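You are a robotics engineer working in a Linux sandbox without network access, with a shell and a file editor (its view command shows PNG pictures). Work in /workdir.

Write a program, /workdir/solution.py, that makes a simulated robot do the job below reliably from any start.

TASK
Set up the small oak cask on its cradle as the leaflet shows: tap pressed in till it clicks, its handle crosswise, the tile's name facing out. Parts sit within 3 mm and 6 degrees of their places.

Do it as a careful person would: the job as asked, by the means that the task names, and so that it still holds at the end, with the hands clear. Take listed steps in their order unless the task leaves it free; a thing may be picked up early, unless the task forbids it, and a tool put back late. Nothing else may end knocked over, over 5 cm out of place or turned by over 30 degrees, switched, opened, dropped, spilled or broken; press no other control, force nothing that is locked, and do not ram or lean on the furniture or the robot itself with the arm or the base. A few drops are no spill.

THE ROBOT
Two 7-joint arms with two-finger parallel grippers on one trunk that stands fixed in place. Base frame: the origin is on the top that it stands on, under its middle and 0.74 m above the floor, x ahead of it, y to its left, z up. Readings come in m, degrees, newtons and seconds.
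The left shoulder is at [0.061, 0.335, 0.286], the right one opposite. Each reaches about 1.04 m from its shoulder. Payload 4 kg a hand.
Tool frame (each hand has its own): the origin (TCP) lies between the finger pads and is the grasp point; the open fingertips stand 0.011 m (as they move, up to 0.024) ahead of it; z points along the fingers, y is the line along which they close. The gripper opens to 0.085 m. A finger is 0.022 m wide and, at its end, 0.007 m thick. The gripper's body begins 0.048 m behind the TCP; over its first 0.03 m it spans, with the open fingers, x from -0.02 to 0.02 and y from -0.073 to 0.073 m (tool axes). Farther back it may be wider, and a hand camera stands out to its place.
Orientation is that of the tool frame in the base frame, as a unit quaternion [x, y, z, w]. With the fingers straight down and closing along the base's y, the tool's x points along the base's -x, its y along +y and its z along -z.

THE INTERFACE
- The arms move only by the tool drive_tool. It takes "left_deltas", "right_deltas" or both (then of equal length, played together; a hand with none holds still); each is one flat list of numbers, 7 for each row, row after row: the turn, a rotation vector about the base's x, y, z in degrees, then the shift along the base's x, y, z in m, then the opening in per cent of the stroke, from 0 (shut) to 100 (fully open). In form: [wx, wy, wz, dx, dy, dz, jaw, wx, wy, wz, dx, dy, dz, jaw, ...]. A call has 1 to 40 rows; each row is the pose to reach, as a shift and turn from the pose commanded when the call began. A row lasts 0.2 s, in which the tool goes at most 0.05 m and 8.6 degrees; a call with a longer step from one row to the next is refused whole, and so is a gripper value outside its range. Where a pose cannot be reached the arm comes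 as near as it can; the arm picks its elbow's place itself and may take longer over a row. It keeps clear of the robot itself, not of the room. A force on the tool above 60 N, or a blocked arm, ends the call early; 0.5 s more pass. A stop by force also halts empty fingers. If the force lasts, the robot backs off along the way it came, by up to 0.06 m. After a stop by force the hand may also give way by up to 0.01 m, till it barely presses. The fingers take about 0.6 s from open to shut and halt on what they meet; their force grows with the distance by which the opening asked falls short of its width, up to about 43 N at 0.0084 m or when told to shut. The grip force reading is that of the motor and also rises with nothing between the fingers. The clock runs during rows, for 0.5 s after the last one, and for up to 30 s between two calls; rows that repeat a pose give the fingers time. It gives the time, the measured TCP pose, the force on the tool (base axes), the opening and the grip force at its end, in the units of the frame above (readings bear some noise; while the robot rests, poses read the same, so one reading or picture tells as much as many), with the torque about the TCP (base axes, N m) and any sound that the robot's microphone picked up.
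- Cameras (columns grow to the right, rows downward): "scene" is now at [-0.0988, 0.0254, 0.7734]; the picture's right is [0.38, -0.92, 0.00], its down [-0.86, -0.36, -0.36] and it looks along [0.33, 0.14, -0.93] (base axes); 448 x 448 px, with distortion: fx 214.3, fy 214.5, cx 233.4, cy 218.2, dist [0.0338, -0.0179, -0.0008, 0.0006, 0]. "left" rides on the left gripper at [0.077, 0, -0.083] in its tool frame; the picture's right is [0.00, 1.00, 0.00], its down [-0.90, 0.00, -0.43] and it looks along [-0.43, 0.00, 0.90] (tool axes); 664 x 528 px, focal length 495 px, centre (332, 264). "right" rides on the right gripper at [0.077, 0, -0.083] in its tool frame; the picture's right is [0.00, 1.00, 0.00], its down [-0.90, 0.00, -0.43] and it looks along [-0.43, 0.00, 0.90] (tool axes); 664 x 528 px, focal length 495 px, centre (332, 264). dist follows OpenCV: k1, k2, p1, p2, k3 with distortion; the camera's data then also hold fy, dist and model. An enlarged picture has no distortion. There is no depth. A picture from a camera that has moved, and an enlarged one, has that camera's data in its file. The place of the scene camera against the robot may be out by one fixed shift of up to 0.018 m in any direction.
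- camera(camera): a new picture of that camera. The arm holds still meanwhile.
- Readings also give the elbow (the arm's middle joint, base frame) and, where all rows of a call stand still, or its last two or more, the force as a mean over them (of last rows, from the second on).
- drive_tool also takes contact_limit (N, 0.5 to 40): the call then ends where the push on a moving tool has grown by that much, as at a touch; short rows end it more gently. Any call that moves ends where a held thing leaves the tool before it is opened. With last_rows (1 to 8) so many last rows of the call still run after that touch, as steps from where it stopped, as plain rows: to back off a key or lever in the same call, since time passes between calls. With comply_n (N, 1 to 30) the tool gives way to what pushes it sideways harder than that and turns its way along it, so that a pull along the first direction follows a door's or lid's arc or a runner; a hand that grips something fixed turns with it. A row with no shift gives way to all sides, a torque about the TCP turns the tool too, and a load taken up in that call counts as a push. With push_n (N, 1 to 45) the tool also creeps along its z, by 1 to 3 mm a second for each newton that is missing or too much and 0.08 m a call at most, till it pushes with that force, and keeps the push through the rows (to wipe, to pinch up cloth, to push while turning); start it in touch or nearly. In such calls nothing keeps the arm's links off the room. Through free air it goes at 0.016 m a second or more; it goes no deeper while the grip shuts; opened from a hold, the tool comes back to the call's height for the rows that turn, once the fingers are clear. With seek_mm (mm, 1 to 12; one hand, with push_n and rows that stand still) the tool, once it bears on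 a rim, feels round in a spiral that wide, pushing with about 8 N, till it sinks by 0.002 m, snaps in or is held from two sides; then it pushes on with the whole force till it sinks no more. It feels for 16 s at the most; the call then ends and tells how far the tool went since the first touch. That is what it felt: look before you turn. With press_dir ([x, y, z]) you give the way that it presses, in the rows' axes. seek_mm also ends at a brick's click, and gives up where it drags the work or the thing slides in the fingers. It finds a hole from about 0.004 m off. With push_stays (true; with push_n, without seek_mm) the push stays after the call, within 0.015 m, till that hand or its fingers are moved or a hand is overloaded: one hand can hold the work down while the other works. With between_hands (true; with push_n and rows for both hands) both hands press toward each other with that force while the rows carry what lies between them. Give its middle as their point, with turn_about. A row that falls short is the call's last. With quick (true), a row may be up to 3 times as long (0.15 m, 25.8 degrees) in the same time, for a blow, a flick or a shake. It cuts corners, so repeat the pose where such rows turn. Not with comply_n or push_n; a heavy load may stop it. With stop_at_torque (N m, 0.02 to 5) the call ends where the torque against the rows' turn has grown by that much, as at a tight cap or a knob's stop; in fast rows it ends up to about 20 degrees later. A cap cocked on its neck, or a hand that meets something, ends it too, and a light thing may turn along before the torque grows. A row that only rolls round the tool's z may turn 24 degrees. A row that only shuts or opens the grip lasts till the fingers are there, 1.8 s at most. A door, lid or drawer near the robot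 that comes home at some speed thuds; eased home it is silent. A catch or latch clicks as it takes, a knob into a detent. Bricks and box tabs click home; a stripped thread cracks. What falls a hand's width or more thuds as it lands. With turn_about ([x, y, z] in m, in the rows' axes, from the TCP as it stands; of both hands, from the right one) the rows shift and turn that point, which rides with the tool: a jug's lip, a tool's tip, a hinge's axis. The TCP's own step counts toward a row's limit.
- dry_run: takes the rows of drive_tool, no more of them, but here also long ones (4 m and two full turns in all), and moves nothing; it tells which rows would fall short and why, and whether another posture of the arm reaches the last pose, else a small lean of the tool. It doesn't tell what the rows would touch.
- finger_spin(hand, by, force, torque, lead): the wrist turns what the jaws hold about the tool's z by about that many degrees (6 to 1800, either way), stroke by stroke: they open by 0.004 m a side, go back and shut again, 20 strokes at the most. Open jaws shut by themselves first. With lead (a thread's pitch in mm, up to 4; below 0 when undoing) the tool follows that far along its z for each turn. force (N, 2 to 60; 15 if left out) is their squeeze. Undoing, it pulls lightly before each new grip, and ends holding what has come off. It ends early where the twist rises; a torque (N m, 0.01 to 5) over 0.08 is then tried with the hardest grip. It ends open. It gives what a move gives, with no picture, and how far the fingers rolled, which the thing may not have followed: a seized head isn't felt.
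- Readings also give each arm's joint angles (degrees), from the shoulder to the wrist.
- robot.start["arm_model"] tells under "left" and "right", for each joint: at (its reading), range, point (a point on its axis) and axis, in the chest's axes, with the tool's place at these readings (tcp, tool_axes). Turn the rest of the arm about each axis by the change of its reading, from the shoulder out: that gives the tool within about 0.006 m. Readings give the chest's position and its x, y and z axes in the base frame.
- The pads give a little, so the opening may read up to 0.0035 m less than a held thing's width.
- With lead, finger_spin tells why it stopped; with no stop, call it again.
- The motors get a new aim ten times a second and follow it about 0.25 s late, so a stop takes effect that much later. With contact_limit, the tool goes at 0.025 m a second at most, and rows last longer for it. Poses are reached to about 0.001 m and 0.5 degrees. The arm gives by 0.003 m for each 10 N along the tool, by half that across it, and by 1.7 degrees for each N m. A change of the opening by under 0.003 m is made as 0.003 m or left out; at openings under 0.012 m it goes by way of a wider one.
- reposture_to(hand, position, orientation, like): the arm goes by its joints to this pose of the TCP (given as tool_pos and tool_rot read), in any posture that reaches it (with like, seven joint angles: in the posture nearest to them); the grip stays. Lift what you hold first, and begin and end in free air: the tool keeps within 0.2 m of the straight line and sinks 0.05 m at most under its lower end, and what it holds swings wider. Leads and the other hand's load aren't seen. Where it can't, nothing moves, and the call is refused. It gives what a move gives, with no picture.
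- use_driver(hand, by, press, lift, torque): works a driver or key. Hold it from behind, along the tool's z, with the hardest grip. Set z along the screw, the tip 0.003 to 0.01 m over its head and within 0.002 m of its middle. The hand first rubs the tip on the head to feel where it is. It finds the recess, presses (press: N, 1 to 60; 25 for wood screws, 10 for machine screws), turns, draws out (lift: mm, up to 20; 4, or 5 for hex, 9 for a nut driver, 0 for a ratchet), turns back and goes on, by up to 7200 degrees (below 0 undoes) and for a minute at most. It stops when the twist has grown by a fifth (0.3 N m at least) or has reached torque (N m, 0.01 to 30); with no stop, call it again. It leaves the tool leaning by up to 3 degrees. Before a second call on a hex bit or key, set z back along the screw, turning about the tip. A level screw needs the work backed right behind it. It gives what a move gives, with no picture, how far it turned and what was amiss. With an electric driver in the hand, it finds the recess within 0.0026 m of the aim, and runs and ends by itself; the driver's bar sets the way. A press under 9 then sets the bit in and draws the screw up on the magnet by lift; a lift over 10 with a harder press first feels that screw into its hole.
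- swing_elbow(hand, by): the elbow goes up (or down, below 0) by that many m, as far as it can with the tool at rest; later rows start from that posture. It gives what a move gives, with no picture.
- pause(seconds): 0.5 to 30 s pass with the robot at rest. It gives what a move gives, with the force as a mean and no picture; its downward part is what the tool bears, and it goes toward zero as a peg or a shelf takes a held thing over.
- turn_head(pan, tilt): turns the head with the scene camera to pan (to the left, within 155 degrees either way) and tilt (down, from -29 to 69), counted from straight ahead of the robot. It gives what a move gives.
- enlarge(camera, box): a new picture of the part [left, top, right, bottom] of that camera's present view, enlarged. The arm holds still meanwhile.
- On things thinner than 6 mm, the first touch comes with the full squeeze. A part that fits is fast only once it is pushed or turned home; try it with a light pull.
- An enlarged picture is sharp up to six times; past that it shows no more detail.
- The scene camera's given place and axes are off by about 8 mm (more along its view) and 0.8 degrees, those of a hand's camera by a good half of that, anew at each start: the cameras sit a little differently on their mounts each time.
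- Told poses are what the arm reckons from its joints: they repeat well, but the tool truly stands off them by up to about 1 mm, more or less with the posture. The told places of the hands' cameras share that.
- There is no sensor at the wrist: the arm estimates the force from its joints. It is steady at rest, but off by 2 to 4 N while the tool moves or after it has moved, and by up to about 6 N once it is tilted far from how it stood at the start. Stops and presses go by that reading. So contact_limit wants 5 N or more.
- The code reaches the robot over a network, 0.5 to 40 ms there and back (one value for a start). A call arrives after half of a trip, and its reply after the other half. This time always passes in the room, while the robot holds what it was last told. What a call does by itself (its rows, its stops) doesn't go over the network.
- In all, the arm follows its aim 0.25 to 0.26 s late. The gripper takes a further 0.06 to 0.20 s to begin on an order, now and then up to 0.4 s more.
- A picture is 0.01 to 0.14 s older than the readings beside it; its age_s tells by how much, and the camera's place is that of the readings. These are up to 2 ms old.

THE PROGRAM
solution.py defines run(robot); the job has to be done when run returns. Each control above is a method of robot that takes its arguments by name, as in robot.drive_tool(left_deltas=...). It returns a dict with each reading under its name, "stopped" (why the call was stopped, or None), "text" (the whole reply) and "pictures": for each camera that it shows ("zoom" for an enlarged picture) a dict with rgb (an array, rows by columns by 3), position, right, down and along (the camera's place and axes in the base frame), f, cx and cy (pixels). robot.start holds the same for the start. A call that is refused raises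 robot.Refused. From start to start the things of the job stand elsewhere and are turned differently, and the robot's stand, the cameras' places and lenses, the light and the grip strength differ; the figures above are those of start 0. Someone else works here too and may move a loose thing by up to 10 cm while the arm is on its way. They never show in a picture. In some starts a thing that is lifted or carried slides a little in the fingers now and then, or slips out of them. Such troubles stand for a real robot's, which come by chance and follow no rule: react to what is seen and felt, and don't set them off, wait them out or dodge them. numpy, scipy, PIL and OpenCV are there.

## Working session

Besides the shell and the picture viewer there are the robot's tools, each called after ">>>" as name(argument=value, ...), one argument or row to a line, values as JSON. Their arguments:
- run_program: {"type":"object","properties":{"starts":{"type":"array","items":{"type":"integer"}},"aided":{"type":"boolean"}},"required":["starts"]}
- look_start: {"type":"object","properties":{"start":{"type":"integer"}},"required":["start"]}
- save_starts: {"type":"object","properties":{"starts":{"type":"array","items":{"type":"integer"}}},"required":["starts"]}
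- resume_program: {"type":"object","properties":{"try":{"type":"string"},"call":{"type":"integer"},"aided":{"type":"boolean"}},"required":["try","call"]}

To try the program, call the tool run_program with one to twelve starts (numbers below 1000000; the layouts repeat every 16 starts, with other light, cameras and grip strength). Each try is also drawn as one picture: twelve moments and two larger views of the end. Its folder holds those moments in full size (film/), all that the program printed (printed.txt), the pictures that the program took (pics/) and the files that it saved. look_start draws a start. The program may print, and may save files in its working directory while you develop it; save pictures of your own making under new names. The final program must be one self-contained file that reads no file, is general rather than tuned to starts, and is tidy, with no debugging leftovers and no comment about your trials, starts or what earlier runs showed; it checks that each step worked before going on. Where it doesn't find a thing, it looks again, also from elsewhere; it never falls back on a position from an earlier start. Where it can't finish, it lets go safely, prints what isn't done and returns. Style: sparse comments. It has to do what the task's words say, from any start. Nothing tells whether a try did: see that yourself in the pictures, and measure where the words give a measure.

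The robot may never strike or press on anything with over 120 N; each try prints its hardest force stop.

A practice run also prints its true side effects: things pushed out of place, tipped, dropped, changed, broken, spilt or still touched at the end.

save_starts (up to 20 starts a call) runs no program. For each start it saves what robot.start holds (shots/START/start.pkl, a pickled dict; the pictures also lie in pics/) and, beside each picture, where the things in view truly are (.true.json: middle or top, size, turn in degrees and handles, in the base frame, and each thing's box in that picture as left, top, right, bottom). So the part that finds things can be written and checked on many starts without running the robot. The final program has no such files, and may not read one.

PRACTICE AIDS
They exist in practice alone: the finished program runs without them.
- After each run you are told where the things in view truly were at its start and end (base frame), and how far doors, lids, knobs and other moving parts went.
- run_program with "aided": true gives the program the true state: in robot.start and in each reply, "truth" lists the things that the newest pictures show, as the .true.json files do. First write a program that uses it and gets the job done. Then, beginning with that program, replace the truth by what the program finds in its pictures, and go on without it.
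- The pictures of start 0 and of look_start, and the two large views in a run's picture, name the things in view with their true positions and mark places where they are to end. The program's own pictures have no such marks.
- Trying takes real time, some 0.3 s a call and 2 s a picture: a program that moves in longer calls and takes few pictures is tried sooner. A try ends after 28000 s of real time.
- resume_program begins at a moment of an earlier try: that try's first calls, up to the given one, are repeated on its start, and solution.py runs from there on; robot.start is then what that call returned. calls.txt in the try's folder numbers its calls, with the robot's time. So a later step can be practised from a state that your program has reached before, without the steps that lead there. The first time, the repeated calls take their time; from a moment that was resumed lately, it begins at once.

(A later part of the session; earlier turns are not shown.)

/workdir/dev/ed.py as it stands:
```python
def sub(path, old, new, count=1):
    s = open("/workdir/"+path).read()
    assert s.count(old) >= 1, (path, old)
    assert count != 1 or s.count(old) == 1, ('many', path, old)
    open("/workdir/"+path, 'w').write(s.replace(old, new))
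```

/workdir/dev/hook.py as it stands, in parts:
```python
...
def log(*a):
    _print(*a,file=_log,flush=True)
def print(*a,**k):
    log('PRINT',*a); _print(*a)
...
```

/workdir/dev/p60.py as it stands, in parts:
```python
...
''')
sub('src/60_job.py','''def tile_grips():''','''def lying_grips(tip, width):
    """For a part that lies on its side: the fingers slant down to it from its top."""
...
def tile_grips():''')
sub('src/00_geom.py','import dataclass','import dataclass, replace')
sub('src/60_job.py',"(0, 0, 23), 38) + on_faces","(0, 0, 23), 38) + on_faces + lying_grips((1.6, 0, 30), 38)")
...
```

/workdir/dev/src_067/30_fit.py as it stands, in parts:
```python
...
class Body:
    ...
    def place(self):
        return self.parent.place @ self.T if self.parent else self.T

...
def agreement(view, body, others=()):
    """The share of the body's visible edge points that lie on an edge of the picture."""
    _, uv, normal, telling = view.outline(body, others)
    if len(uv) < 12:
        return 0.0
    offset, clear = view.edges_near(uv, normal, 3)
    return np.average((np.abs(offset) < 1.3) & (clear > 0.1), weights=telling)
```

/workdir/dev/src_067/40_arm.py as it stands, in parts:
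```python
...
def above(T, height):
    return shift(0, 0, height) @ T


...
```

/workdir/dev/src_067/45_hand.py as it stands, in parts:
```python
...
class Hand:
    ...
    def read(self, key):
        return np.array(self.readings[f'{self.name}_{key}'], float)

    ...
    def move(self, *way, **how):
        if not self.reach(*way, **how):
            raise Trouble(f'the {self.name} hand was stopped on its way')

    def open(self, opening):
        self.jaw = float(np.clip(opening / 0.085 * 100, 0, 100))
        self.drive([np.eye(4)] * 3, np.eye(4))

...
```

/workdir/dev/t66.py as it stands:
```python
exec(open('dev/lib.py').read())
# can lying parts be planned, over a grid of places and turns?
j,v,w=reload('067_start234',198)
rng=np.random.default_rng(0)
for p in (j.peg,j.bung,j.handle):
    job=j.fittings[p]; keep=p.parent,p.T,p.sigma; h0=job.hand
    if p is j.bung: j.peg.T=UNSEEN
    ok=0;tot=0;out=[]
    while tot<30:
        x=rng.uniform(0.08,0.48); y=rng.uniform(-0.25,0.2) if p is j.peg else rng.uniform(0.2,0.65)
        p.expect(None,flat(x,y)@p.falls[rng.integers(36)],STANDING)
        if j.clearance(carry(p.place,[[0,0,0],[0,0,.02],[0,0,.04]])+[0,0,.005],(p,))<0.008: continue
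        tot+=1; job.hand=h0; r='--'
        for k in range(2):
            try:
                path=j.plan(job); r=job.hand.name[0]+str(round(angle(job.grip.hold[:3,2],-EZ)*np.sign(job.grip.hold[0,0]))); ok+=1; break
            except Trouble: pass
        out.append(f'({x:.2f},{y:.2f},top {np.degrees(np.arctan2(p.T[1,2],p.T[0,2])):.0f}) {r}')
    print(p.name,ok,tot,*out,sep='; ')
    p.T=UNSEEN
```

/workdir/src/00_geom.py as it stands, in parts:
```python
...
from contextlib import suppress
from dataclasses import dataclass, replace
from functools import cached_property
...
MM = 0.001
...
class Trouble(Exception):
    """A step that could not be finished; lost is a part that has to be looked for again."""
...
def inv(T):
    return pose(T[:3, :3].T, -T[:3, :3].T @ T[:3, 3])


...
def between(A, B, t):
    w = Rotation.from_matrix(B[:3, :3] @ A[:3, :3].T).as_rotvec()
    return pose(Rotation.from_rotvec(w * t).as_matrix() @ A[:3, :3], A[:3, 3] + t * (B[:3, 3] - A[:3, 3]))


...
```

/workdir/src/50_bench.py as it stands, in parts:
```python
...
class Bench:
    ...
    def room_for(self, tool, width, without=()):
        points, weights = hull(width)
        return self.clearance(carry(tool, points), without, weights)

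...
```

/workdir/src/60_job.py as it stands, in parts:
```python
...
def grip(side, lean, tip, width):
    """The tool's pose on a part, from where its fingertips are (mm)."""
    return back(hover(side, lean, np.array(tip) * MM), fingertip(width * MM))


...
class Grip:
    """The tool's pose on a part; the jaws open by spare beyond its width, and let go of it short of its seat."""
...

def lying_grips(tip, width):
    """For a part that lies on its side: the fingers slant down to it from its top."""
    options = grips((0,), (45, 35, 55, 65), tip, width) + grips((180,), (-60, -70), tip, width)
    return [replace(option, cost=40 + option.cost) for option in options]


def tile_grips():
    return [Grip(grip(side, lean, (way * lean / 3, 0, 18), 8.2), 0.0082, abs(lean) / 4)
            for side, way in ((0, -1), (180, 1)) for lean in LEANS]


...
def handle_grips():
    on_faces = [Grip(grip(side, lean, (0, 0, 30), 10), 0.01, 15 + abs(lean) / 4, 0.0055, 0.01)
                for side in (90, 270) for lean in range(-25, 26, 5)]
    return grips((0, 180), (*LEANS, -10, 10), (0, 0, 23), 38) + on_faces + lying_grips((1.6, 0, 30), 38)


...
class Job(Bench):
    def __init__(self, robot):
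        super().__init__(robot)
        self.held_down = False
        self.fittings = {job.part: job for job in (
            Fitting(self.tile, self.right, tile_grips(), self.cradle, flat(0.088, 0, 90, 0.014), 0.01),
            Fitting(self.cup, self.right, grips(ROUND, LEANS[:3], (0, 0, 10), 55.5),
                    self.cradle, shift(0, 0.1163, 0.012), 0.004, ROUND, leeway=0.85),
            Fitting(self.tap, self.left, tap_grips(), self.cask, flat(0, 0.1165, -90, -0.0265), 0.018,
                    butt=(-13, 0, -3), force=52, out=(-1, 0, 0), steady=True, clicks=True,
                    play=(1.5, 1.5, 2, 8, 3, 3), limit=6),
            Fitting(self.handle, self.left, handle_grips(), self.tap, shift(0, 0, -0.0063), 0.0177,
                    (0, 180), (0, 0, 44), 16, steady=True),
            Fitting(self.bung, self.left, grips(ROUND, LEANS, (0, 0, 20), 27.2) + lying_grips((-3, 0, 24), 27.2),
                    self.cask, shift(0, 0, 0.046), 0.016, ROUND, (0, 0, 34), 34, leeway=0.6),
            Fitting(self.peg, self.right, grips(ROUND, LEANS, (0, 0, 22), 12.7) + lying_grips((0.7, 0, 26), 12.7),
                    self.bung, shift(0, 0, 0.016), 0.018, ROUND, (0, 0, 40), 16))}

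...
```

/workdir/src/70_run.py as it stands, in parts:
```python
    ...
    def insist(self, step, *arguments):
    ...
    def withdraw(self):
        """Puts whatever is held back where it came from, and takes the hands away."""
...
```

```bash
cd /workdir && cat > dev/p61.py <<'E'
from ed import sub
s=open('/workdir/src/60_job.py').read()
a=s.index('def lying_grips'); b=s.index('def tile_grips')
s=s[:a]+'''def lying_grips(height, foot, width, leans=(45, 35, 55, 65, -60, -72, -85)):
    """For a part that lies with its axis height (mm) up: the fingers slant in from its top and leave its foot free."""
    options = []
    for lean in leans:
        sine, cosine = abs(np.sin(np.radians(lean))), np.cos(np.radians(lean))
        tip = (max(1.5 + 8 * cosine - height, -6), 0, foot + 11 * sine)
        options.append(Grip(grip(180 * (lean < 0), lean, tip, width), width * MM, 30 + abs(lean - 45) / 10))
    return options


'''+s[b:]
open('/workdir/src/60_job.py','w').write(s)
sub('src/00_geom.py','import dataclass, replace','import dataclass')
sub('src/60_job.py',"lying_grips((1.6, 0, 30), 38)","lying_grips(5.2, 21, 38, (45, 35, 55, 65, -60))")
sub('src/60_job.py',"lying_grips((-3, 0, 24), 27.2)","lying_grips(13.6, 17, 27.2)")
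sub('src/60_job.py',"lying_grips((0.7, 0, 26), 12.7)","lying_grips(6.35, 19, 12.7)")
E
PYTHONPATH=dev python3 dev/p61.py && python3 dev/t66.py
```

```text
vent peg; 21; 30; (0.33,-0.13,top 110) r65; (0.09,0.12,top 10) --; (0.45,0.02,top -20) r65; (0.41,-0.25,top 140) r65; (0.09,0.08,top -60) --; (0.15,0.14,top 0) --; (0.20,-0.06,top -170) r-85; (0.36,-0.07,top -50) r65; (0.37,-0.01,top 40) --; (0.20,-0.03,top -110) r-85; (0.45,-0.09,top -40) r65; (0.31,-0.11,top -110) r-85; (0.22,-0.07,top -150) r-85; (0.44,-0.15,top -110) r65; (0.11,0.12,top -140) --; (0.39,-0.14,top -80) r65; (0.14,-0.05,top -40) --; (0.17,-0.23,top -80) --; (0.24,-0.16,top -20) r65; (0.31,-0.12,top 30) r65; (0.35,-0.16,top -90) r65; (0.23,-0.20,top -30) r65; (0.46,-0.03,top 150) r65; (0.46,-0.04,top -10) r65; (0.38,-0.03,top 150) --; (0.39,-0.06,top -170) r65; (0.13,0.08,top -30) --; (0.45,0.19,top -50) r65; (0.43,0.19,top 0) r-85; (0.46,-0.18,top 180) r-72
bung; 23; 30; (0.44,0.57,top -10) l45; (0.27,0.30,top -40) --; (0.45,0.32,top -80) l30; (0.10,0.53,top -30) l30; (0.09,0.54,top -110) --; (0.29,0.62,top 90) l30; (0.42,0.23,top 20) l30; (0.22,0.39,top -50) --; (0.18,0.60,top 70) l30; (0.13,0.33,top 80) l30; (0.25,0.57,top -70) l30; (0.46,0.37,top -140) l65; (0.30,0.47,top 0) l30; (0.14,0.38,top -60) r45; (0.44,0.22,top -150) --; (0.25,0.57,top -70) l30; (0.34,0.32,top 20) --; (0.36,0.62,top -80) l30; (0.43,0.23,top 40) l30; (0.47,0.55,top 170) l30; (0.20,0.32,top 180) --; (0.43,0.43,top -50) l30; (0.22,0.65,top -100) l-72; (0.15,0.60,top 110) l30; (0.40,0.50,top 180) l65; (0.45,0.54,top -20) l30; (0.42,0.31,top -160) l65; (0.35,0.52,top 50) l30; (0.15,0.38,top -40) l45; (0.30,0.46,top -40) --
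handle; 19; 30; (0.16,0.44,top -90) --; (0.12,0.64,top 180) l65; (0.47,0.47,top -90) l65; (0.21,0.28,top 130) --; (0.16,0.46,top -120) --; (0.32,0.63,top 30) l65; (0.28,0.53,top 20) l65; (0.15,0.37,top -30) l55; (0.24,0.59,top 80) l65; (0.45,0.54,top 170) l65; (0.45,0.26,top -150) --; (0.11,0.59,top 20) l65; (0.33,0.42,top 10) l65; (0.36,0.41,top -100) --; (0.28,0.64,top -70) l65; (0.15,0.63,top 10) l65; (0.27,0.57,top -80) --; (0.32,0.49,top 170) --; (0.11,0.58,top -40) l45; (0.23,0.35,top -110) --; (0.39,0.42,top -10) l65; (0.25,0.59,top -20) l65; (0.36,0.56,top 30) l65; (0.40,0.35,top -150) --; (0.17,0.36,top -80) --; (0.38,0.58,top 70) l45; (0.36,0.57,top 50) l65; (0.47,0.58,top 0) l65; (0.47,0.64,top 150) l65; (0.28,0.54,top 180) --
```

```bash
cd /workdir && cat > dev/p62.py <<'E'
from ed import sub
sub('src/60_job.py',"30 + abs(lean - 45) / 10))","30 + 3 * len(options)))")
sub('src/60_job.py',"leans=(45, 35, 55, 65, -60, -72, -85)","leans=(45, 35, 55, -60, 65, -72, -85)")
sub('src/60_job.py',"(45, 35, 55, 65, -60))","(45, 35, 55, -60, 65))")
E
PYTHONPATH=dev python3 dev/p62.py && cat > dev/e17.py <<'E'


_carry = Job.carry_to
_dropped = set()
def _staged(self, hand, part, goal):
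    if part.falls and part.name not in _dropped:
        _dropped.add(part.name)
        rng = np.random.default_rng(int(abs(hand.place[0, 3]) * 1e7) % 100000)
        end = goal @ inv(part.T)
        T = between(hand.place, end, rng.uniform(0, 0.45))
        T[2, 3] = hand.place[2, 3] + rng.uniform(0.0, 0.06)
        while self.room_for(T, 0.06, (part,)) < 0.02:
            T[2, 3] += 0.01
        hand.move(above(hand.place, T[2, 3] - hand.place[2, 3]), T)
        hand.open(hand.width + 0.012)
        hand.move(above(hand.place, 0.02))
        hand.open(0)
        log('STAGED DROP', part.name, np.round(T[:3, 3] * 1e3))
        raise Trouble('staged drop')
    return _carry(self, hand, part, goal)
Job.carry_to = _staged
_spot = Job.spot
def _spotted(self, view, part, last):
    f = _spot(self, view, part, last)
    log('   spot', part.name, f, part.parent and part.parent.name, np.round(part.place[:3, 3] * 1e3, 1), part.place[:3, 2], round(agreement(view, part, self.parts), 2))
    return f
Job.spot = _spotted
def run(robot):
    job = Job(robot)
    steps = [(job.look_round,), (job.seat_cask,), (job.fit_part, job.tap), (job.fit_part, job.handle), (job.fit_part, job.bung), (job.fit_part, job.peg)]
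    for step in steps:
        try:
            job.insist(*step)
        except Trouble as trouble:
            print('FAILED', step[-1].name if len(step) > 1 else step, trouble)
            if step[-1] is job.bung:
                break
    job.withdraw()
E
python3 dev/build.py dev/hook.py dev/e17.py && tail -30 dev/build.py
```

```text
import sys,glob
parts=sorted(glob.glob('src/*.py'))+sys.argv[1:]
open('solution.py','w').write(''.join(open(f).read() for f in parts))
compile(open('solution.py').read(),'solution.py','exec')
```

>>> run_program(
  starts=[216,217,218,219,220,221],
)

```text
start 216: the program ran to its end; ended at 538 s after 228 calls; force stops 0; side effects: none; picture: runs/068_start216/film.png
truly, at the start (base frame, m): cask cradle middle [0.256, 0.103, 0.042], turned 90.0 degrees; name tile middle [0.128, -0.191, 0.034], turned 74.0 degrees; drip cup middle [0.297, -0.136, 0.015], turned 106.0 degrees; small oak cask middle [0.061, 0.172, 0.074], turned -158.0 degrees; tap handle middle [0.274, 0.403, 0.032], turned 128.0 degrees; cask bung middle [0.241, 0.447, 0.031], turned 128.0 degrees; vent peg middle [0.149, -0.119, 0.033], turned 74.0 degrees; wooden tap middle [0.324, 0.338, 0.028], turned -142.0 degrees; tap holder middle [0.286, 0.387, 0.012], turned 128.0 degrees; tile holder middle [0.137, -0.162, 0.012], turned 74.0 degrees
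truly, at the end (base frame, m): cask cradle middle [0.256, 0.103, 0.042], turned 90.0 degrees; name tile middle [0.128, -0.191, 0.034], turned 74.0 degrees; drip cup middle [0.297, -0.136, 0.015], turned 106.0 degrees; small oak cask middle [0.235, 0.069, 0.118], turned -180.0 degrees; tap handle middle [0.272, 0.4, 0.032], turned 160.0 degrees; cask bung middle [0.235, 0.068, 0.181], turned 148.0 degrees; vent peg middle [0.156, -0.105, 0.044], turned 67.0 degrees; wooden tap middle [0.235, 0.157, 0.083], turned -180.0 degrees; tap holder middle [0.286, 0.386, 0.012], turned 128.0 degrees; tile holder middle [0.137, -0.162, 0.012], turned 74.0 degrees
Trying again: staged drop.
FAILED handle lost the handle
Trying again: the left hand was stopped on its way.
Trying again: staged drop.
Trying again: staged drop.
FAILED vent peg lost the vent peg

start 217: the program ran to its end; ended at 436 s after 183 calls; force stops 0; side effects: none; picture: runs/068_start217/film.png
truly, at the start (base frame, m): cask cradle middle [0.306, 0.153, 0.042], turned 90.0 degrees; name tile middle [0.113, -0.098, 0.034], turned 86.0 degrees; drip cup middle [0.36, -0.033, 0.015], turned 127.0 degrees; small oak cask middle [0.078, 0.158, 0.074], turned -178.0 degrees; tap handle middle [0.3, 0.492, 0.032], turned 115.0 degrees; cask bung middle [0.277, 0.542, 0.031], turned 115.0 degrees; wooden tap middle [0.334, 0.417, 0.028], turned -155.0 degrees; tap holder middle [0.308, 0.474, 0.012], turned 115.0 degrees; tile holder middle [0.115, -0.068, 0.012], turned 86.0 degrees; cask chock middle [0.078, 0.158, 0.02], turned 92.0 degrees
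truly, at the end (base frame, m): cask cradle middle [0.306, 0.153, 0.042], turned 90.0 degrees; name tile middle [0.113, -0.098, 0.034], turned 86.0 degrees; drip cup middle [0.36, -0.033, 0.015], turned 127.0 degrees; small oak cask middle [0.284, 0.12, 0.118], turned 180.0 degrees; tap handle middle [0.285, 0.236, 0.108], turned -91.0 degrees; cask bung middle [0.228, 0.307, 0.017], turned 134.0 degrees; wooden tap middle [0.285, 0.208, 0.084], turned 180.0 degrees; tap holder middle [0.308, 0.474, 0.012], turned 115.0 degrees; tile holder middle [0.115, -0.068, 0.012], turned 86.0 degrees
Trying again: staged drop.
Trying again: staged drop.
FAILED bung lost the bung

start 218: the program ran to its end; ended at 566 s after 222 calls; force stops 1, the hardest at 60 N; side effects: none; picture: runs/068_start218/film.png
truly, at the start (base frame, m): cask cradle middle [0.306, 0.152, 0.042], turned 90.0 degrees; name tile middle [0.148, -0.173, 0.034], turned 110.0 degrees; drip cup middle [0.351, -0.119, 0.015], turned 103.0 degrees; small oak cask middle [0.103, 0.151, 0.074], turned -163.0 degrees; tap handle middle [0.262, 0.435, 0.032], turned 125.0 degrees; cask bung middle [0.231, 0.48, 0.031], turned 125.0 degrees; vent peg middle [0.122, -0.103, 0.033], turned 110.0 degrees; wooden tap middle [0.309, 0.366, 0.028], turned -145.0 degrees; tap holder middle [0.273, 0.418, 0.012], turned 125.0 degrees; tile holder middle [0.137, -0.145, 0.012], turned 110.0 degrees
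truly, at the end (base frame, m): cask cradle middle [0.309, 0.15, 0.042], turned 90.0 degrees; name tile middle [0.148, -0.173, 0.034], turned 110.0 degrees; drip cup middle [0.351, -0.119, 0.015], turned 103.0 degrees; small oak cask middle [0.288, 0.108, 0.118], turned 180.0 degrees; tap handle middle [0.294, 0.398, 0.029], turned -27.0 degrees; cask bung middle [0.197, 0.396, 0.012], turned -73.0 degrees; vent peg middle [0.122, -0.103, 0.033], turned 110.0 degrees; wooden tap middle [0.289, 0.195, 0.08], turned 180.0 degrees; tap holder middle [0.274, 0.417, 0.012], turned 124.0 degrees; tile holder middle [0.137, -0.145, 0.012], turned 110.0 degrees
Trying again: the tap did not click.
Trying again: the cask is not where it was expected.
Trying again: staged drop.
Trying again: the handle is not where it was expected.
Trying again: the handle is not where it was expected.
Trying again: the handle is not where it was expected.
FAILED handle the handle is not where it was expected
Trying again: staged drop.
Trying again: the bung is not where it was expected.
Trying again: the bung is not where it was expected.
Trying again: the bung is not where it was expected.
FAILED bung the bung is not where it was expected

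start 219: the program ran to its end; ended at 492 s after 222 calls; force stops 0; side effects: none; picture: runs/068_start219/film.png
truly, at the start (base frame, m): cask cradle middle [0.306, 0.253, 0.042], turned 90.0 degrees; name tile middle [0.136, -0.074, 0.034], turned 96.0 degrees; drip cup middle [0.24, -0.05, 0.015], turned 96.0 degrees; small oak cask middle [0.135, 0.167, 0.074], turned 174.0 degrees; tap handle middle [0.267, 0.602, 0.032], turned 109.0 degrees; cask bung middle [0.249, 0.654, 0.031], turned 109.0 degrees; vent peg middle [0.129, 0.001, 0.033], turned 96.0 degrees; wooden tap middle [0.294, 0.524, 0.028], turned -161.0 degrees; tile holder middle [0.133, -0.044, 0.012], turned 96.0 degrees; cask chock middle [0.135, 0.167, 0.02], turned 84.0 degrees; tap holder middle [0.274, 0.583, 0.012], turned 109.0 degrees
truly, at the end (base frame, m): cask cradle middle [0.307, 0.253, 0.042], turned 90.0 degrees; name tile middle [0.136, -0.074, 0.034], turned 96.0 degrees; drip cup middle [0.24, -0.05, 0.015], turned 96.0 degrees; small oak cask middle [0.286, 0.222, 0.118], turned -180.0 degrees; tap handle middle [0.285, 0.339, 0.109], turned -90.0 degrees; cask bung middle [0.286, 0.222, 0.181], turned 110.0 degrees; vent peg middle [0.215, 0.198, 0.007], turned 168.0 degrees; wooden tap middle [0.286, 0.311, 0.085], turned -180.0 degrees; tap holder middle [0.275, 0.583, 0.012], turned 109.0 degrees; tile holder middle [0.133, -0.044, 0.012], turned 96.0 degrees
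Trying again: staged drop.
Trying again: staged drop.
Trying again: staged drop.
Trying again: no room to take the vent peg.
Trying again: no room to take the vent peg.
Trying again: no room to take the vent peg.
FAILED vent peg no room to take the vent peg

start 220: the program ran to its end; ended at 446 s after 214 calls; force stops 0; side effects: none; picture: runs/068_start220/film.png
truly, at the start (base frame, m): cask cradle middle [0.306, 0.153, 0.042], turned 90.0 degrees; name tile middle [0.206, -0.163, 0.034], turned 115.0 degrees; drip cup middle [0.38, -0.083, 0.015], turned 124.0 degrees; small oak cask middle [0.124, 0.184, 0.074], turned 178.0 degrees; tap handle middle [0.273, 0.486, 0.032], turned 59.0 degrees; cask bung middle [0.301, 0.533, 0.031], turned 59.0 degrees; wooden tap middle [0.231, 0.415, 0.028], turned 149.0 degrees; tap holder middle [0.263, 0.469, 0.012], turned 59.0 degrees; tile holder middle [0.193, -0.136, 0.012], turned 115.0 degrees; cask chock middle [0.124, 0.184, 0.02], turned 88.0 degrees
truly, at the end (base frame, m): cask cradle middle [0.306, 0.152, 0.042], turned 90.0 degrees; name tile middle [0.206, -0.163, 0.034], turned 115.0 degrees; drip cup middle [0.38, -0.083, 0.015], turned 124.0 degrees; small oak cask middle [0.285, 0.118, 0.118], turned 180.0 degrees; tap handle middle [0.282, 0.496, 0.029], turned -75.0 degrees; cask bung middle [0.285, 0.118, 0.181], turned 59.0 degrees; vent peg middle [0.186, -0.071, 0.044], turned 123.0 degrees; wooden tap middle [0.285, 0.207, 0.083], turned 180.0 degrees; tap holder middle [0.263, 0.469, 0.012], turned 59.0 degrees; tile holder middle [0.193, -0.136, 0.012], turned 115.0 degrees
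Trying again: staged drop.
Trying again: no room to take the handle.
Trying again: no room to take the handle.
Trying again: no room to take the handle.
FAILED handle no room to take the handle
Trying again: staged drop.
Trying again: staged drop.
Trying again: no room to take the vent peg.
Trying again: no room to take the vent peg.
Trying again: no room to take the vent peg.
FAILED vent peg no room to take the vent peg

start 221: the program ran to its end; ended at 468 s after 217 calls; force stops 0; side effects: none; picture: runs/068_start221/film.png
truly, at the start (base frame, m): cask cradle middle [0.306, 0.153, 0.042], turned 90.0 degrees; name tile middle [0.121, -0.105, 0.034], turned 67.0 degrees; drip cup middle [0.377, -0.094, 0.015], turned 102.0 degrees; small oak cask middle [0.072, 0.163, 0.074], turned -176.0 degrees; tap handle middle [0.282, 0.439, 0.032], turned 95.0 degrees; cask bung middle [0.277, 0.494, 0.031], turned 95.0 degrees; vent peg middle [0.15, -0.036, 0.033], turned 67.0 degrees; wooden tap middle [0.29, 0.357, 0.028], turned -175.0 degrees; tap holder middle [0.284, 0.42, 0.012], turned 95.0 degrees; tile holder middle [0.132, -0.078, 0.012], turned 67.0 degrees
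truly, at the end (base frame, m): cask cradle middle [0.306, 0.153, 0.042], turned 90.0 degrees; name tile middle [0.121, -0.105, 0.034], turned 67.0 degrees; drip cup middle [0.377, -0.094, 0.015], turned 102.0 degrees; small oak cask middle [0.285, 0.119, 0.118], turned -180.0 degrees; tap handle middle [0.283, 0.377, 0.046], turned 94.0 degrees; cask bung middle [0.285, 0.119, 0.181], turned 95.0 degrees; vent peg middle [0.207, 0.116, 0.007], turned -6.0 degrees; wooden tap middle [0.285, 0.207, 0.083], turned -180.0 degrees; tap holder middle [0.284, 0.42, 0.012], turned 95.0 degrees; tile holder middle [0.132, -0.078, 0.012], turned 67.0 degrees
Trying again: staged drop.
FAILED handle lost the handle
Trying again: staged drop.
Trying again: staged drop.
Trying again: no room to take the vent peg.
Trying again: no room to take the vent peg.
Trying again: no room to take the vent peg.
FAILED vent peg no room to take the vent peg
```

```bash
cd /workdir && sed -n '/== press_home tap/,/== fit_part handle/p' runs/068_start218/log.txt | cut -c1-200 | head -90
```

```text
== press_home tap 64
  65 drive l [286.5 298.7 124.2] F [-0.7, 2.1, -1.3] [-2.5, -1.3, 44.2] w 0.0 g 37.9 J [-54  29 -23 135 148 -45 -30]   
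  66 drive l [286.5 279.  101.5] F [-1.1, 1.3, -0.7] [-2.5, -1.3, 44.3] w 0.0 g 37.7 J [-53  34 -25 138 143 -37 -27]   
  67 drive l [287.3 274.9 102.3] F [-1.8, 9.3, -0.4] [-2.6, -1.3, 44.2] w 0.0 g 37.6 J [-52  34 -26 139 142 -36 -27]   
  68 drive l [286.9 274.7 102.3] [284.9  97.  186.9] F [-1.8, 11.6, -0.9] [-1.6, -0.3, 43.8] w 0.0 g 37.1 J [-52  33 -26 139 142 -36 -27]   
  69 drive l [288.1 274.3 102.4] [284.8  97.  186.6] F [-2.9, 16.6, -0.5] [-1.5, -4.5, 46.3] w 0.0 g 36.7 J [-52  33 -26 139 142 -36 -27]   
  70 drive l [287.6 272.5 102.3] [285.6  96.7 186.3] F [-2.5, 18.9, 0.6] [-1.0, -8.8, 43.8] w 0.0 g 37.1 J [-52  33 -27 139 143 -35 -28]   
  71 drive l [288.1 269.8 102.3] [286.6  96.  189.9] F [-2.1, 5.4, -1.1] [-1.6, -2.6, 8.3] w 0.0 g 36.6 J [-52  33 -27 140 142 -34 -28] STOP stopped in row 4 (right hand): the force on the tool passed
  72 drive l [288.9 269.3 102.2] [285.9  97.1 191.1] F [0.1, 3.3, 0.3] [0.1, -0.4, 0.3] w 0.0 g 37.9 J [-51  33 -27 140 142 -34 -28] STOP stopped in row 2 (right hand): the held thing left the tool; t
  73 drive l [291.4 265.6 103. ] [286.5 105.9 190.6] F [-2.1, 14.2, -1.5] [-2.9, -7.5, 17.7] w 0.0 g 36.8 J [-50  32 -28 140 140 -33 -29]   stops so far: 1, the hardest at 60 N
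  74 drive l [293.1 262.7 102.5] [286.5 111.1 190.5] F [-1.2, 4.4, -1.4] [0.6, 0.0, 3.1] w 0.0 g 37.8 J [-50  32 -28 140 139 -32 -29] STOP stopped in row 4 (right hand): the held thing left the tool; 
  75 drive l [294.1 257.2 102.2] [287.3 121.2 190.5] F [-1.2, 11.1, -1.1] [-1.7, -5.1, 17.4] w 0.0 g 37.2 J [-49  32 -29 141 138 -31 -29]   stops so far: 1, the hardest at 60 N
  76 drive l [293.1 258.1 102.4] [287.5 121.1 190.3] F [-1.0, 2.3, -1.2] [-2.8, -4.5, 30.1] w 0.0 g 37.7 J [-49  32 -28 141 138 -32 -29]   stops so far: 1, the hardest at 60 N
  77 drive l [286.3 298.9 123.4] F [-1.5, 2.8, -0.9] [-2.7, -4.3, 30.2] w 0.0 g 37.6 J [-54  29 -22 136 147 -45 -29]   stops so far: 1, the hardest at 60 N
  78 drive l [286.1 298.7 123.6] F [-1.1, 2.7, -1.8] [-2.7, -4.3, 30.2] w 44.5 g 0.2 J [-54  29 -22 136 147 -45 -29]   stops so far: 1, the hardest at 60 N
79 see l slack [ 0.1  -0.05 -0.72  0.04 -0.01  0.01]
      cradle 0.79 moved [ 2.46 -3.37 -0.01 -0.01  0.   -0.37] 
      cask 0.11 moved [ 2.57 -9.03  0.04  0.06  0.57 -0.39] seat [-0.03 -5.69 -0.04 -0.1   0.61  0.05]
      tap 0.52 moved [12.03  2.5  -0.28  0.21  3.6   1.1 ] seat [ 1.42 -0.4  -1.77 -0.61  3.57  1.49]
!! TROUBLE in press_home the tap did not click
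!! TROUBLE in fit_part the tap did not click
PRINT Trying again: the tap did not click.
== recover  79
  80 drive l [285.8 298.9 290.4] F [-1.9, 4.0, -0.1] [-2.7, -4.1, 29.9] w 44.5 g 0.1 J [-58   4 -22 121 149 -82 -43]   stops so far: 1, the hardest at 60 N
  81 repos l [360.4 639.6 300.5] F [1.2, 2.1, -1.6] [-2.7, -3.9, 29.9] w 44.5 g 0.0 J [-47  18  -2  87   0  76  16]   stops so far: 1, the hardest at 60 N
  82 drive r [288.1 121.4 194.9] F [1.0, 2.2, -1.7] [-0.7, 0.2, 0.4] w 75.3 g 0.0 J [  61   27    1   94   -7   51 -146]   stops so far: 1, the hardest at 60 N
  83 drive r [287.5 121.5 290.5] F [1.0, 2.2, -1.6] [-1.2, 0.3, 0.3] w 75.3 g 0.1 J [  62   22    2   84   -6   66 -147]   stops so far: 1, the hardest at 60 N
  84 repos r [ 400.3 -250.4  300.3] F [1.1, 2.1, -1.7] [1.7, 1.3, -0.6] w 75.3 g 0.0 J [ 13   7   0 101   0  72  17]   stops so far: 1, the hardest at 60 N
== fit_part tap 84
== hold_down  84
  85 drive r [ 400.3 -250.4  300.3] F [1.0, 2.2, -1.7] [1.1, 1.6, -0.3] w 64.4 g 0.1 J [ 13   7   0 101   0  72  18]   stops so far: 1, the hardest at 60 N
  86 repos r [290.   77.1 289.8] F [1.1, 2.2, -1.7] [0.3, -0.4, 0.5] w 64.4 g 0.0 J [  57   17    1   90   -7   65 -144]   stops so far: 1, the hardest at 60 N
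  87 drive r [290.   77.1 247.4] F [1.1, 2.2, -1.7] [0.2, -0.3, 0.6] w 64.4 g 0.0 J [  57   19    1   95   -7   58 -144]   stops so far: 1, the hardest at 60 N
88 see r slack [-0.01  0.07 -0.06 -0.03  0.06  0.04]
      cradle 0.95 moved [-0.2  -0.51 -0.   -0.   -0.01  0.15] 
      cask 0.38 moved [-0.48 -1.53 -0.09 -0.07 -0.73 -0.06] seat [-0.29 -6.73 -0.13 -0.17 -0.11 -0.16]
!! TROUBLE in hold_down the cask is not where it was expected
!! TROUBLE in fit_part the cask is not where it was expected
PRINT Trying again: the cask is not where it was expected.
== recover  88
  89 drive r [290.   76.8 289.3] F [1.1, 2.2, -1.7] [0.0, 0.3, -1.6] w 64.4 g 0.0 J [  57   17    1   90   -6   65 -144]   stops so far: 1, the hardest at 60 N
  90 repos r [ 400.6 -249.8  299.8] F [1.1, 2.2, -1.7] [-0.7, 0.5, -0.1] w 64.4 g 0.0 J [ 12   7  -1 100   0  73  17]   stops so far: 1, the hardest at 60 N
== find_again cask 90
  91 drive r [ 399.9 -250.2  299.8] F [1.1, 2.2, -1.7] [-1.1, -0.1, -0.6] w 85.1 g 0.1 J [ 12   7  -1 100   0  73  17]   stops so far: 1, the hardest at 60 N
  92 repos r [254.6 110.6 311.8] F [1.1, 2.2, -1.7] [0.0, -0.6, 0.5] w 85.1 g 0.0 J [ 82  20   0  87  27  72 -90]   stops so far: 1, the hardest at 60 N
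93 see r slack [-0.02 -0.01  0.03  0.   -0.01 -0.  ]
      cradle 0.99 moved [-0.28 -0.42  0.   -0.   -0.   -0.03] 
   spot cradle True None [288.3 116.9  -0. ] [-0.  0.  1.] 0.99
93 see r slack [-0.03 -0.    0.26 -0.    0.06  0.  ]
      cradle 0.95 moved [-0.06 -0.72  0.    0.01 -0.    0.01] 
      cask 0.97 moved [ 0.13 -5.02  0.43 -3.51 -0.18 -0.02] seat [ 0.19 -4.28  0.43 -3.53 -0.17 -0.04]
93 see r slack [-0.05 -0.    0.51 -0.01  0.16  0.  ]
      cradle 0.95 moved [-0.08 -1.14  0.    0.03 -0.    0.03] 
      cask 0.97 moved [ -0.14 -11.44   0.1   -3.7   -0.27  -0.19] seat [ -0.06 -10.24   0.1   -3.73  -0.26  -0.23]
   spot cask True cradle [288.  104.1 118.6] [-0.01  0.06  1.  ] 0.53
  94 repos r [ 400.  -250.3  300.3] F [1.1, 2.2, -1.6] [0.2, -0.1, 0.5] w 85.1 g 0.1 J [ 15   6   2 101   0  72  17]   stops so far: 1, the hardest at 60 N
== fit_part tap 94
== hold_down  94
  95 drive r [ 400.1 -250.3  300.2] F [1.1, 2.2, -1.7] [-0.3, 0.7, 0.1] w 64.4 g 0.1 J [ 15   7   2 101  -1  73  18]   stops so far: 1, the hardest at 60 N
  96 repos r [287.   76.5 289.9] F [1.1, 2.2, -1.7] [1.2, -1.1, 0.9] w 64.4 g 0.0 J [  60   18    1   88   -4   68 -148]   stops so far: 1, the hardest at 60 N
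  97 drive r [286.9  77.6 248.9] F [1.1, 2.2, -1.7] [-0.4, -1.0, 2.8] w 64.4 g 0.1 J [  60   20    1   93   -4   61 -148]   stops so far: 1, the hardest at 60 N
98 see r slack [ 0.03 -0.12  0.08  0.03  0.02  0.01]
      cradle 0.80 moved [ 0.62  1.48  0.    0.   -0.    0.01] 
      cask 0.93 moved [ 0.39  1.58  0.58 -0.1   0.17  0.03] seat [-0.22  0.1   0.48 -0.1   0.17  0.02]
  99 drive r [287.5  85.7 197.7] F [1.1, 2.2, -1.7] [-0.5, -0.1, 2.0] w 64.4 g 0.2 J [  60   24    1   97   -4   53 -147]   stops so far: 1, the hardest at 60 N
  100 drive r [287.4  85.5 190.1] F [1.1, 2.2, -1.7] [-1.9, -0.6, 7.2] w 64.7 g 2.1 J [  60   25    1   98   -4   52 -147]   stops so far: 1, the hardest at 60 N
  101 drive r [287.4  85.6 190.3] F [1.1, 2.3, -1.7] [-2.6, -4.2, 24.6] w 64.1 g 12.9 J [  60   25    1   98   -4   52 -147]   stops so far: 1, the hardest at 60 N
  102 drive r [287.8  86.3 188.5] F [1.1, 2.2, -1.7] [-0.2, -3.2, 31.9] w 68.0 g 19.5 J [  59   25    1   98   -5   51 -146]   stops so far: 1, the hardest at 60 N
  103 drive r [287.6  86.2 188.3] F [1.1, 2.2, -1.7] [-1.6, -3.8, 45.1] w 68.3 g 26.4 J [  59   25    1   98   -5   51 -146]   stops so far: 1, the hardest at 60 N
== press_home tap 103
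  104 drive l [288.3 281.5 113.1] F [-2.0, 3.2, -0.3] [-1.4, -3.5, 44.9] w 0.0 g 38.1 J [-60  37 -33 136 -30  40 147]   stops so far: 1, the hardest at 60 N
  105 drive l [289.1 261.1  91.9] F [-0.5, 3.7, -0.9] [-1.4, -3.5, 44.8] w 0.0 g 37.3 J [-58  42 -34 138 -33  31 148]   stops so far: 1, the hardest at 60 N
  106 drive l [290.6 258.3  92.1] F [-1.2, 12.1, 0.1] [-1.4, -3.4, 44.7] w 0.0 g 36.9 J [-58  42 -36 139 -34  30 149]   stops so far: 1, the hardest at 60 N
  107 drive l [290.6 258.2  93.1] [287.6  86.3 188.2] F [-1.8, 13.6, -1.2] [-1.2, -1.6, 44.8] w 0.0 g 37.8 J [-58  41 -36 139 -34  30 149]   stops so far: 1, the hardest at 60 N
  108 drive l [291.4 257.9  92.9] [287.5  86.4 188.1] F [-1.6, 20.0, -0.6] [-0.6, -3.6, 46.0] w 0.0 g 36.7 J [-58  41 -36 139 -34  29 148]   stops so far: 1, the hardest at 60 N
  109 drive l [291.5 257.4  93.2] [287.2  86.2 187.9] F [-2.2, 24.1, -2.6] [-1.2, -8.7, 47.7] w 0.0 g 36.8 J [-58  41 -36 140 -34  29 148]   stops so far: 1, the hardest at 60 N
  110 drive l [291.7 257.2  93.1] [287.1  86.4 187.8] F [-2.7, 30.7, -2.8] [-3.0, -16.7, 49.6] w 0.0 g 36.6 J [-58  41 -36 140 -35  28 148]   stops so far: 1, the hardest at 60 N
  111 drive l [292.2 256.8  92.6] [287.2  86.4 187.8] F [-3.0, 35.6, -1.8] [-1.2, -20.8, 47.4] w 0.0 g 37.3 J [-58  40 -37 140 -35  27 148]   stops so far: 1, the hardest at 60 N
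  112 drive l [292.2 256.4  92.3] [287.1  86.5 187.7] F [-5.6, 41.4, 2.1] [-1.6, -25.5, 48.3] w 0.0 g 36.4 J [-58  40 -37 141 -35  27 148]   stops so far: 1, the hardest at 60 N
  113 drive l [291.8 256.   92.7] [287.1  86.5 187.7] F [-6.0, 41.6, 3.6] [-1.9, -25.5, 48.8] w 0.0 g 37.0 J [-58  39 -38 141 -36  26 148]   heard: snap | stops so far: 1, the hardest at 60 N
  114 drive l [289.1 255.9  96. ] [287.   86.  187.7] F [7.0, 24.8, -5.5] [1.4, -9.0, 42.4] w 0.0 g 36.8 J [-58  39 -37 142 -36  27 149]   stops so far: 1, the hardest at 60 N
  115 drive l [288.1 256.4  97.6] [287.2  84.8 187.4] F [5.0, 14.2, -3.4] [0.0, -4.1, 43.3] w 0.0 g 36.6 J [-59  40 -36 140 -35  29 149]   stops so far: 1, the hardest at 60 N
  116 drive l [286.4 256.9  97.2] [287.1  84.7 187.3] F [1.2, 6.3, -0.9] [-1.5, -2.1, 45.9] w 0.0 g 36.9 J [-58  40 -36 140 -34  30 149]   stops so far: 1, the hardest at 60 N
  117 drive l [288.8 282.  113.8] F [-0.7, 2.7, -1.9] [-1.6, -1.9, 45.7] w 0.0 g 36.8 J [-61  37 -33 136 -29  40 147]   stops so far: 1, the hardest at 60 N
  118 drive l [288.7 281.9 114. ] F [-0.6, 2.6, -1.9] [-1.5, -1.8, 45.8] w 43.7 g 0.2 J [-61  37 -33 136 -29  40 147]   stops so far: 1, the hardest at 60 N
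119 see l slack [-0.   -0.14 -0.36  0.03 -0.01  0.  ]
      cradle 0.85 moved [-0.1   0.32 -0.   -0.    0.   -0.09] 
      cask 0.79 moved [ 0.   -0.48 -0.24  0.66 -2.01  0.11] seat [-0.11 -0.7   0.22  0.56 -1.85  0.23]
      tap 0.83 moved [ 0.15  0.08  1.04  3.75  0.32 -0.23] seat [-0.04 -0.6  -0.04  1.74 -0.35 -0.33]
== fit_part handle 119
```

```bash
cd /workdir && for s in 216 217 218 219 220 221; do echo "--- $s"; grep -E "STAGED|spot|PRINT|plan: side" runs/068_start$s/log.txt | cut -c1-110; done
```

```text
--- 216
   plan: side 132.0 94.0 lean 21.0 roll -15.0
   plan: side -52.0 90.0 lean 10.0 roll 0.0
STAGED DROP handle [277. 399.  95.]
PRINT Trying again: staged drop.
   spot handle False None [274.2 401.7   0. ] [-0.  0.  1.] 0.19
   spot handle False None [274.2 401.7   0. ] [-0.  0.  1.] 0.1
   spot handle False None [274.2 401.7   0. ] [-0.  0.  1.] 0.11
   spot handle False None [274.2 401.7   0. ] [-0.  0.  1.] 0.12
   spot handle False None [274.2 401.7   0. ] [-0.  0.  1.] 0.1
   spot handle False None [274.2 401.7   0. ] [-0.  0.  1.] 0.15
   spot handle False None [274.2 401.7   0. ] [-0.  0.  1.] 0.12
   spot handle False None [274.2 401.7   0. ] [-0.  0.  1.] 0.18
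   spot handle False None [274.2 401.7   0. ] [-0.  0.  1.] 0.19
PRINT FAILED handle lost the handle
   plan: side 38.0 30.0 lean 15.0 roll 0.0
PRINT Trying again: the left hand was stopped on its way.
   plan: side 67.0 60.0 lean 15.0 roll 0.0
STAGED DROP bung [242. 321. 120.]
PRINT Trying again: staged drop.
   spot bung True None [239.  314.6  -0. ] [-0. -0.  1.] 0.93
   spot bung True None [238.8 314.7  -0. ] [-0. -0.  1.] 0.95
   plan: side 30.0 60.0 lean 30.0 roll 0.0
   plan: side 103.0 90.0 lean 15.0 roll 0.0
STAGED DROP vent peg [ 154. -102.   94.]
PRINT Trying again: staged drop.
   spot vent peg False None [ 156.1 -107.1    0. ] [ 0.   -0.01  1.  ] 0.15
   spot vent peg True None [ 152.9 -113.7    0. ] [ 0.   -0.01  1.  ] 0.62
   spot vent peg False None [ 152.9 -113.7    0. ] [ 0.   -0.01  1.  ] 0.02
   spot vent peg True None [ 98.2 129.1   6.4] [ 0.98  0.17 -0.  ] 0.65
   spot vent peg False None [ 98.2 129.1   6.4] [ 0.98  0.17 -0.  ] 0.07
   spot vent peg False None [ 98.2 129.1   6.4] [ 0.98  0.17 -0.  ] 0.0
   spot vent peg True None [ 149.8 -120.5   11.7] [0.05 0.1  0.99] 0.67
   spot vent peg False None [ 149.8 -120.5   11.7] [0.05 0.1  0.99] 0.07
   spot vent peg False None [ 149.8 -120.5   11.7] [0.05 0.1  0.99] 0.43
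   spot vent peg False None [ 149.8 -120.5   11.7] [0.05 0.1  0.99] 0.2
   spot vent peg False None [ 149.8 -120.5   11.7] [0.05 0.1  0.99] 0.15
   spot vent peg False None [ 149.8 -120.5   11.7] [0.05 0.1  0.99] 0.2
PRINT FAILED vent peg lost the vent peg
--- 217
   plan: side 115.0 90.0 lean 15.0 roll 0.0
   plan: side 115.0 90.0 lean 0.0 roll 0.0
STAGED DROP handle [296. 403. 107.]
PRINT Trying again: staged drop.
   spot handle True None [174.5 332.3   5.2] [ 0.99  0.14 -0.  ] 0.9
   spot handle True None [173.6 332.4   5.2] [ 0.99  0.14 -0.  ] 0.83
   plan: side -172.0 90.0 lean 55.0 roll 0.0
   plan: side -95.0 -90.0 lean 0.0 roll 0.0
STAGED DROP bung [280. 355. 128.]
PRINT Trying again: staged drop.
   spot bung False None [280.4 354.7   0. ] [-0.01  0.    1.  ] 0.05
   spot bung False None [280.4 354.7   0. ] [-0.01  0.    1.  ] 0.06
   spot bung False None [280.4 354.7   0. ] [-0.01  0.    1.  ] 0.12
   spot bung False None [280.4 354.7   0. ] [-0.01  0.    1.  ] 0.07
   spot bung False None [280.4 354.7   0. ] [-0.01  0.    1.  ] 0.04
   spot bung False None [280.4 354.7   0. ] [-0.01  0.    1.  ] 0.07
   spot bung False None [280.4 354.7   0. ] [-0.01  0.    1.  ] 0.09
   spot bung False None [280.4 354.7   0. ] [-0.01  0.    1.  ] 0.09
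   spot bung False None [280.4 354.7   0. ] [-0.01  0.    1.  ] 0.05
PRINT FAILED bung lost the bung
--- 218
   plan: side -56.0 -90.0 lean 40.0 roll 0.0
PRINT Trying again: the tap did not click.
PRINT Trying again: the cask is not where it was expected.
   spot cradle True None [288.3 116.9  -0. ] [-0.  0.  1.] 0.99
   spot cask True cradle [288.  104.1 118.6] [-0.01  0.06  1.  ] 0.53
   plan: side 124.0 90.0 lean 10.0 roll 0.0
STAGED DROP handle [266. 418. 138.]
PRINT Trying again: staged drop.
   spot cradle True None [288.4 117.4  -0. ] [-0.  0.  1.] 0.96
   spot cask True cradle [287.9 106.9 118.8] [-0.    0.05  1.  ] 0.3
   plan: side -58.0 89.0 lean 15.0 roll 0.0
PRINT Trying again: the handle is not where it was expected.
   spot cradle True None [288.4 116.8  -0. ] [-0. -0.  1.] 0.98
   spot cask True cradle [288.2 107.6 118.2] [-0.    0.05  1.  ] 0.98
   plan: side -58.0 89.0 lean 15.0 roll 0.0
PRINT Trying again: the handle is not where it was expected.
   spot cradle True None [288.7 116.9  -0. ] [-0. -0.  1.] 0.98
   spot cask True cradle [288.4 106.9 118.6] [-0.    0.05  1.  ] 0.51
   plan: side -58.0 89.0 lean 15.0 roll 0.0
PRINT Trying again: the handle is not where it was expected.
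   spot cradle True None [288.6 117.1  -0. ] [-0. -0.  1.] 0.97
   spot cask True cradle [288.3 107.  118.8] [-0.    0.05  1.  ] 0.4
   plan: side -58.0 89.0 lean 15.0 roll 0.0
PRINT FAILED handle the handle is not where it was expected
   plan: side 34.0 29.0 lean 15.0 roll 0.0
STAGED DROP bung [253. 373. 102.]
PRINT Trying again: staged drop.
   spot cradle True None [288.8 116.8  -0. ] [-0. -0.  1.] 0.98
   spot cask True cradle [288.5 106.6 118.7] [-0.    0.05  1.  ] 0.36
   plan: side 32.0 29.0 lean 15.0 roll 0.0
PRINT Trying again: the bung is not where it was expected.
   spot cradle True None [288.7 117.1  -0. ] [-0. -0.  1.] 0.98
   spot cask True cradle [288.2 106.9 118.8] [-0.    0.05  1.  ] 0.39
   plan: side 32.0 29.0 lean 15.0 roll 0.0
PRINT Trying again: the bung is not where it was expected.
   spot cradle True None [288.9 116.9   0. ] [-0. -0.  1.] 0.98
   spot cask True cradle [288.4 106.6 118.8] [-0.    0.05  1.  ] 0.35
   plan: side 32.0 29.0 lean 15.0 roll 0.0
PRINT Trying again: the bung is not where it was expected.
   spot cradle True None [288.6 116.9   0. ] [-0. -0.  1.] 0.98
   spot cask True cradle [288.1 106.7 118.9] [-0.01  0.05  1.  ] 0.38
   plan: side 32.0 29.0 lean 15.0 roll 0.0
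PRINT FAILED bung the bung is not where it was expected
--- 219
   plan: side -71.0 -89.0 lean 30.0 roll 0.0
   plan: side 109.0 90.0 lean 0.0 roll 0.0
STAGED DROP handle [269. 547.  85.]
PRINT Trying again: staged drop.
   spot handle True None [264.1 555.5  29.2] [-0.02  1.    0.  ] 0.98
   spot handle True None [264.4 554.9  29.2] [-0.01  1.   -0.  ] 0.92
   plan: side -89.0 90.0 lean 55.0 roll 0.0
   plan: side 109.0 120.0 lean 0.0 roll 0.0
STAGED DROP bung [251. 632.  85.]
PRINT Trying again: staged drop.
   spot bung True None [250.  633.4  24. ] [ 0. -0.  1.] 0.96
   spot bung True None [250.  633.1  24. ] [-0. -0.  1.] 0.91
   plan: side 0.0 0.0 lean 0.0 roll 0.0
   plan: side 156.0 150.0 lean 0.0 roll 0.0
STAGED DROP vent peg [192.  90. 143.]
PRINT Trying again: staged drop.
   spot vent peg True None [146.2 201.1   6.3] [ 0.99 -0.11  0.  ] 0.8
   spot vent peg True None [220.2 218.8   6.4] [-0.21 -0.98 -0.  ] 0.96
PRINT Trying again: no room to take the vent peg.
PRINT Trying again: no room to take the vent peg.
PRINT Trying again: no room to take the vent peg.
PRINT FAILED vent peg no room to take the vent peg
--- 220
   plan: side 59.0 90.0 lean 20.0 roll 0.0
   plan: side 59.0 90.0 lean 0.0 roll 0.0
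STAGED DROP handle [275. 444.  86.]
PRINT Trying again: staged drop.
   spot handle True None [288.4 474.   29.2] [-0.27  0.96 -0.  ] 0.9
   spot handle True None [288.7 474.4  29.2] [-0.26  0.97 -0.  ] 0.94
PRINT Trying again: no room to take the handle.
PRINT Trying again: no room to take the handle.
PRINT Trying again: no room to take the handle.
PRINT FAILED handle no room to take the handle
   plan: side 59.0 60.0 lean 0.0 roll 0.0
STAGED DROP bung [294. 352. 107.]
PRINT Trying again: staged drop.
   spot bung True None [294.3 351.2  -0. ] [0. 0. 1.] 0.93
   spot bung True None [294.3 351.6  -0. ] [0. 0. 1.] 0.88
   plan: side -1.0 -0.0 lean 15.0 roll 0.0
   plan: side 85.0 90.0 lean 15.0 roll 0.0
STAGED DROP vent peg [187. -67. 120.]
PRINT Trying again: staged drop.
   spot vent peg True None [176.3 -72.5   0. ] [-0.   -0.01  1.  ] 0.57
   spot vent peg False None [176.3 -72.5   0. ] [-0.   -0.01  1.  ] 0.35
   spot vent peg True None [180.9 -81.    0. ] [-0.   -0.01  1.  ] 0.35
   spot vent peg False None [180.9 -81.    0. ] [-0.   -0.01  1.  ] 0.25
   spot vent peg True None [182.9 -68.4   0. ] [-0.   -0.01  1.  ] 0.35
   spot vent peg False None [182.9 -68.4   0. ] [-0.   -0.01  1.  ] 0.1
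   spot vent peg True None [173.5 -71.2   0. ] [-0.   -0.01  1.  ] 0.35
   spot vent peg False None [173.5 -71.2   0. ] [-0.   -0.01  1.  ] 0.33
   spot vent peg True None [175.  -95.7  10.3] [0.13 0.25 0.96] 1.0
   spot vent peg False None [175.  -95.7  10.3] [0.13 0.25 0.96] 0.17
   spot vent peg True None [178.6 152.    6.4] [-0.17  0.99  0.  ] 0.82
   spot vent peg True None [223.5  84.3   6.4] [0.02 1.   0.  ] 0.69
PRINT Trying again: no room to take the vent peg.
PRINT Trying again: no room to take the vent peg.
PRINT Trying again: no room to take the vent peg.
PRINT FAILED vent peg no room to take the vent peg
--- 221
   plan: side 95.0 90.0 lean 15.0 roll 0.0
   plan: side 95.0 90.0 lean 10.0 roll 0.0
STAGED DROP handle [283. 380.  93.]
PRINT Trying again: staged drop.
   spot handle True None [275.8 376.5   0. ] [-0.01  0.    1.  ] 0.87
   spot handle False None [275.8 376.5   0. ] [-0.01  0.    1.  ] 0.35
   spot handle True None [280.2 368.6   0. ] [-0.01  0.    1.  ] 0.82
   spot handle False None [280.2 368.6   0. ] [-0.01  0.    1.  ] 0.09
   spot handle False None [280.2 368.6   0. ] [-0.01  0.    1.  ] 0.17
   spot handle True None [268.3 375.9   0. ] [-0.01  0.    1.  ] 0.75
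   spot handle False None [268.3 375.9   0. ] [-0.01  0.    1.  ] 0.22
   spot handle False None [268.3 375.9   0. ] [-0.01  0.    1.  ] 0.23
   spot handle False None [268.3 375.9   0. ] [-0.01  0.    1.  ] 0.2
   spot handle True None [277.  375.9   0. ] [-0.01  0.    1.  ] 0.75
   spot handle False None [277.  375.9   0. ] [-0.01  0.    1.  ] 0.12
   spot handle True None [281.6 376.2   0. ] [-0.01  0.    1.  ] 0.84
   spot handle False None [281.6 376.2   0. ] [-0.01  0.    1.  ] 0.05
   spot handle True None [282.  376.4   0. ] [-0.01  0.    1.  ] 0.85
   spot handle False None [282.  376.4   0. ] [-0.01  0.    1.  ] 0.14
PRINT FAILED handle lost the handle
   plan: side 95.0 90.0 lean 0.0 roll 0.0
STAGED DROP bung [279. 413. 127.]
PRINT Trying again: staged drop.
   spot bung True None [281.1 412.2  24. ] [0. 0. 1.] 0.97
   spot bung True None [279.4 412.4  24. ] [-0.  0.  1.] 0.93
   plan: side 60.0 60.0 lean 15.0 roll 0.0
   plan: side 127.0 120.0 lean 0.0 roll 0.0
STAGED DROP vent peg [194.  14. 168.]
PRINT Trying again: staged drop.
   spot vent peg True None [358.5  84.4  17.1] [0.02 1.   0.  ] 0.69
   spot vent peg True None [360.6  84.2  17.1] [0.01 1.   0.  ] 0.88
PRINT Trying again: no room to take the vent peg.
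PRINT Trying again: no room to take the vent peg.
PRINT Trying again: no room to take the vent peg.
PRINT FAILED vent peg no room to take the vent peg
```

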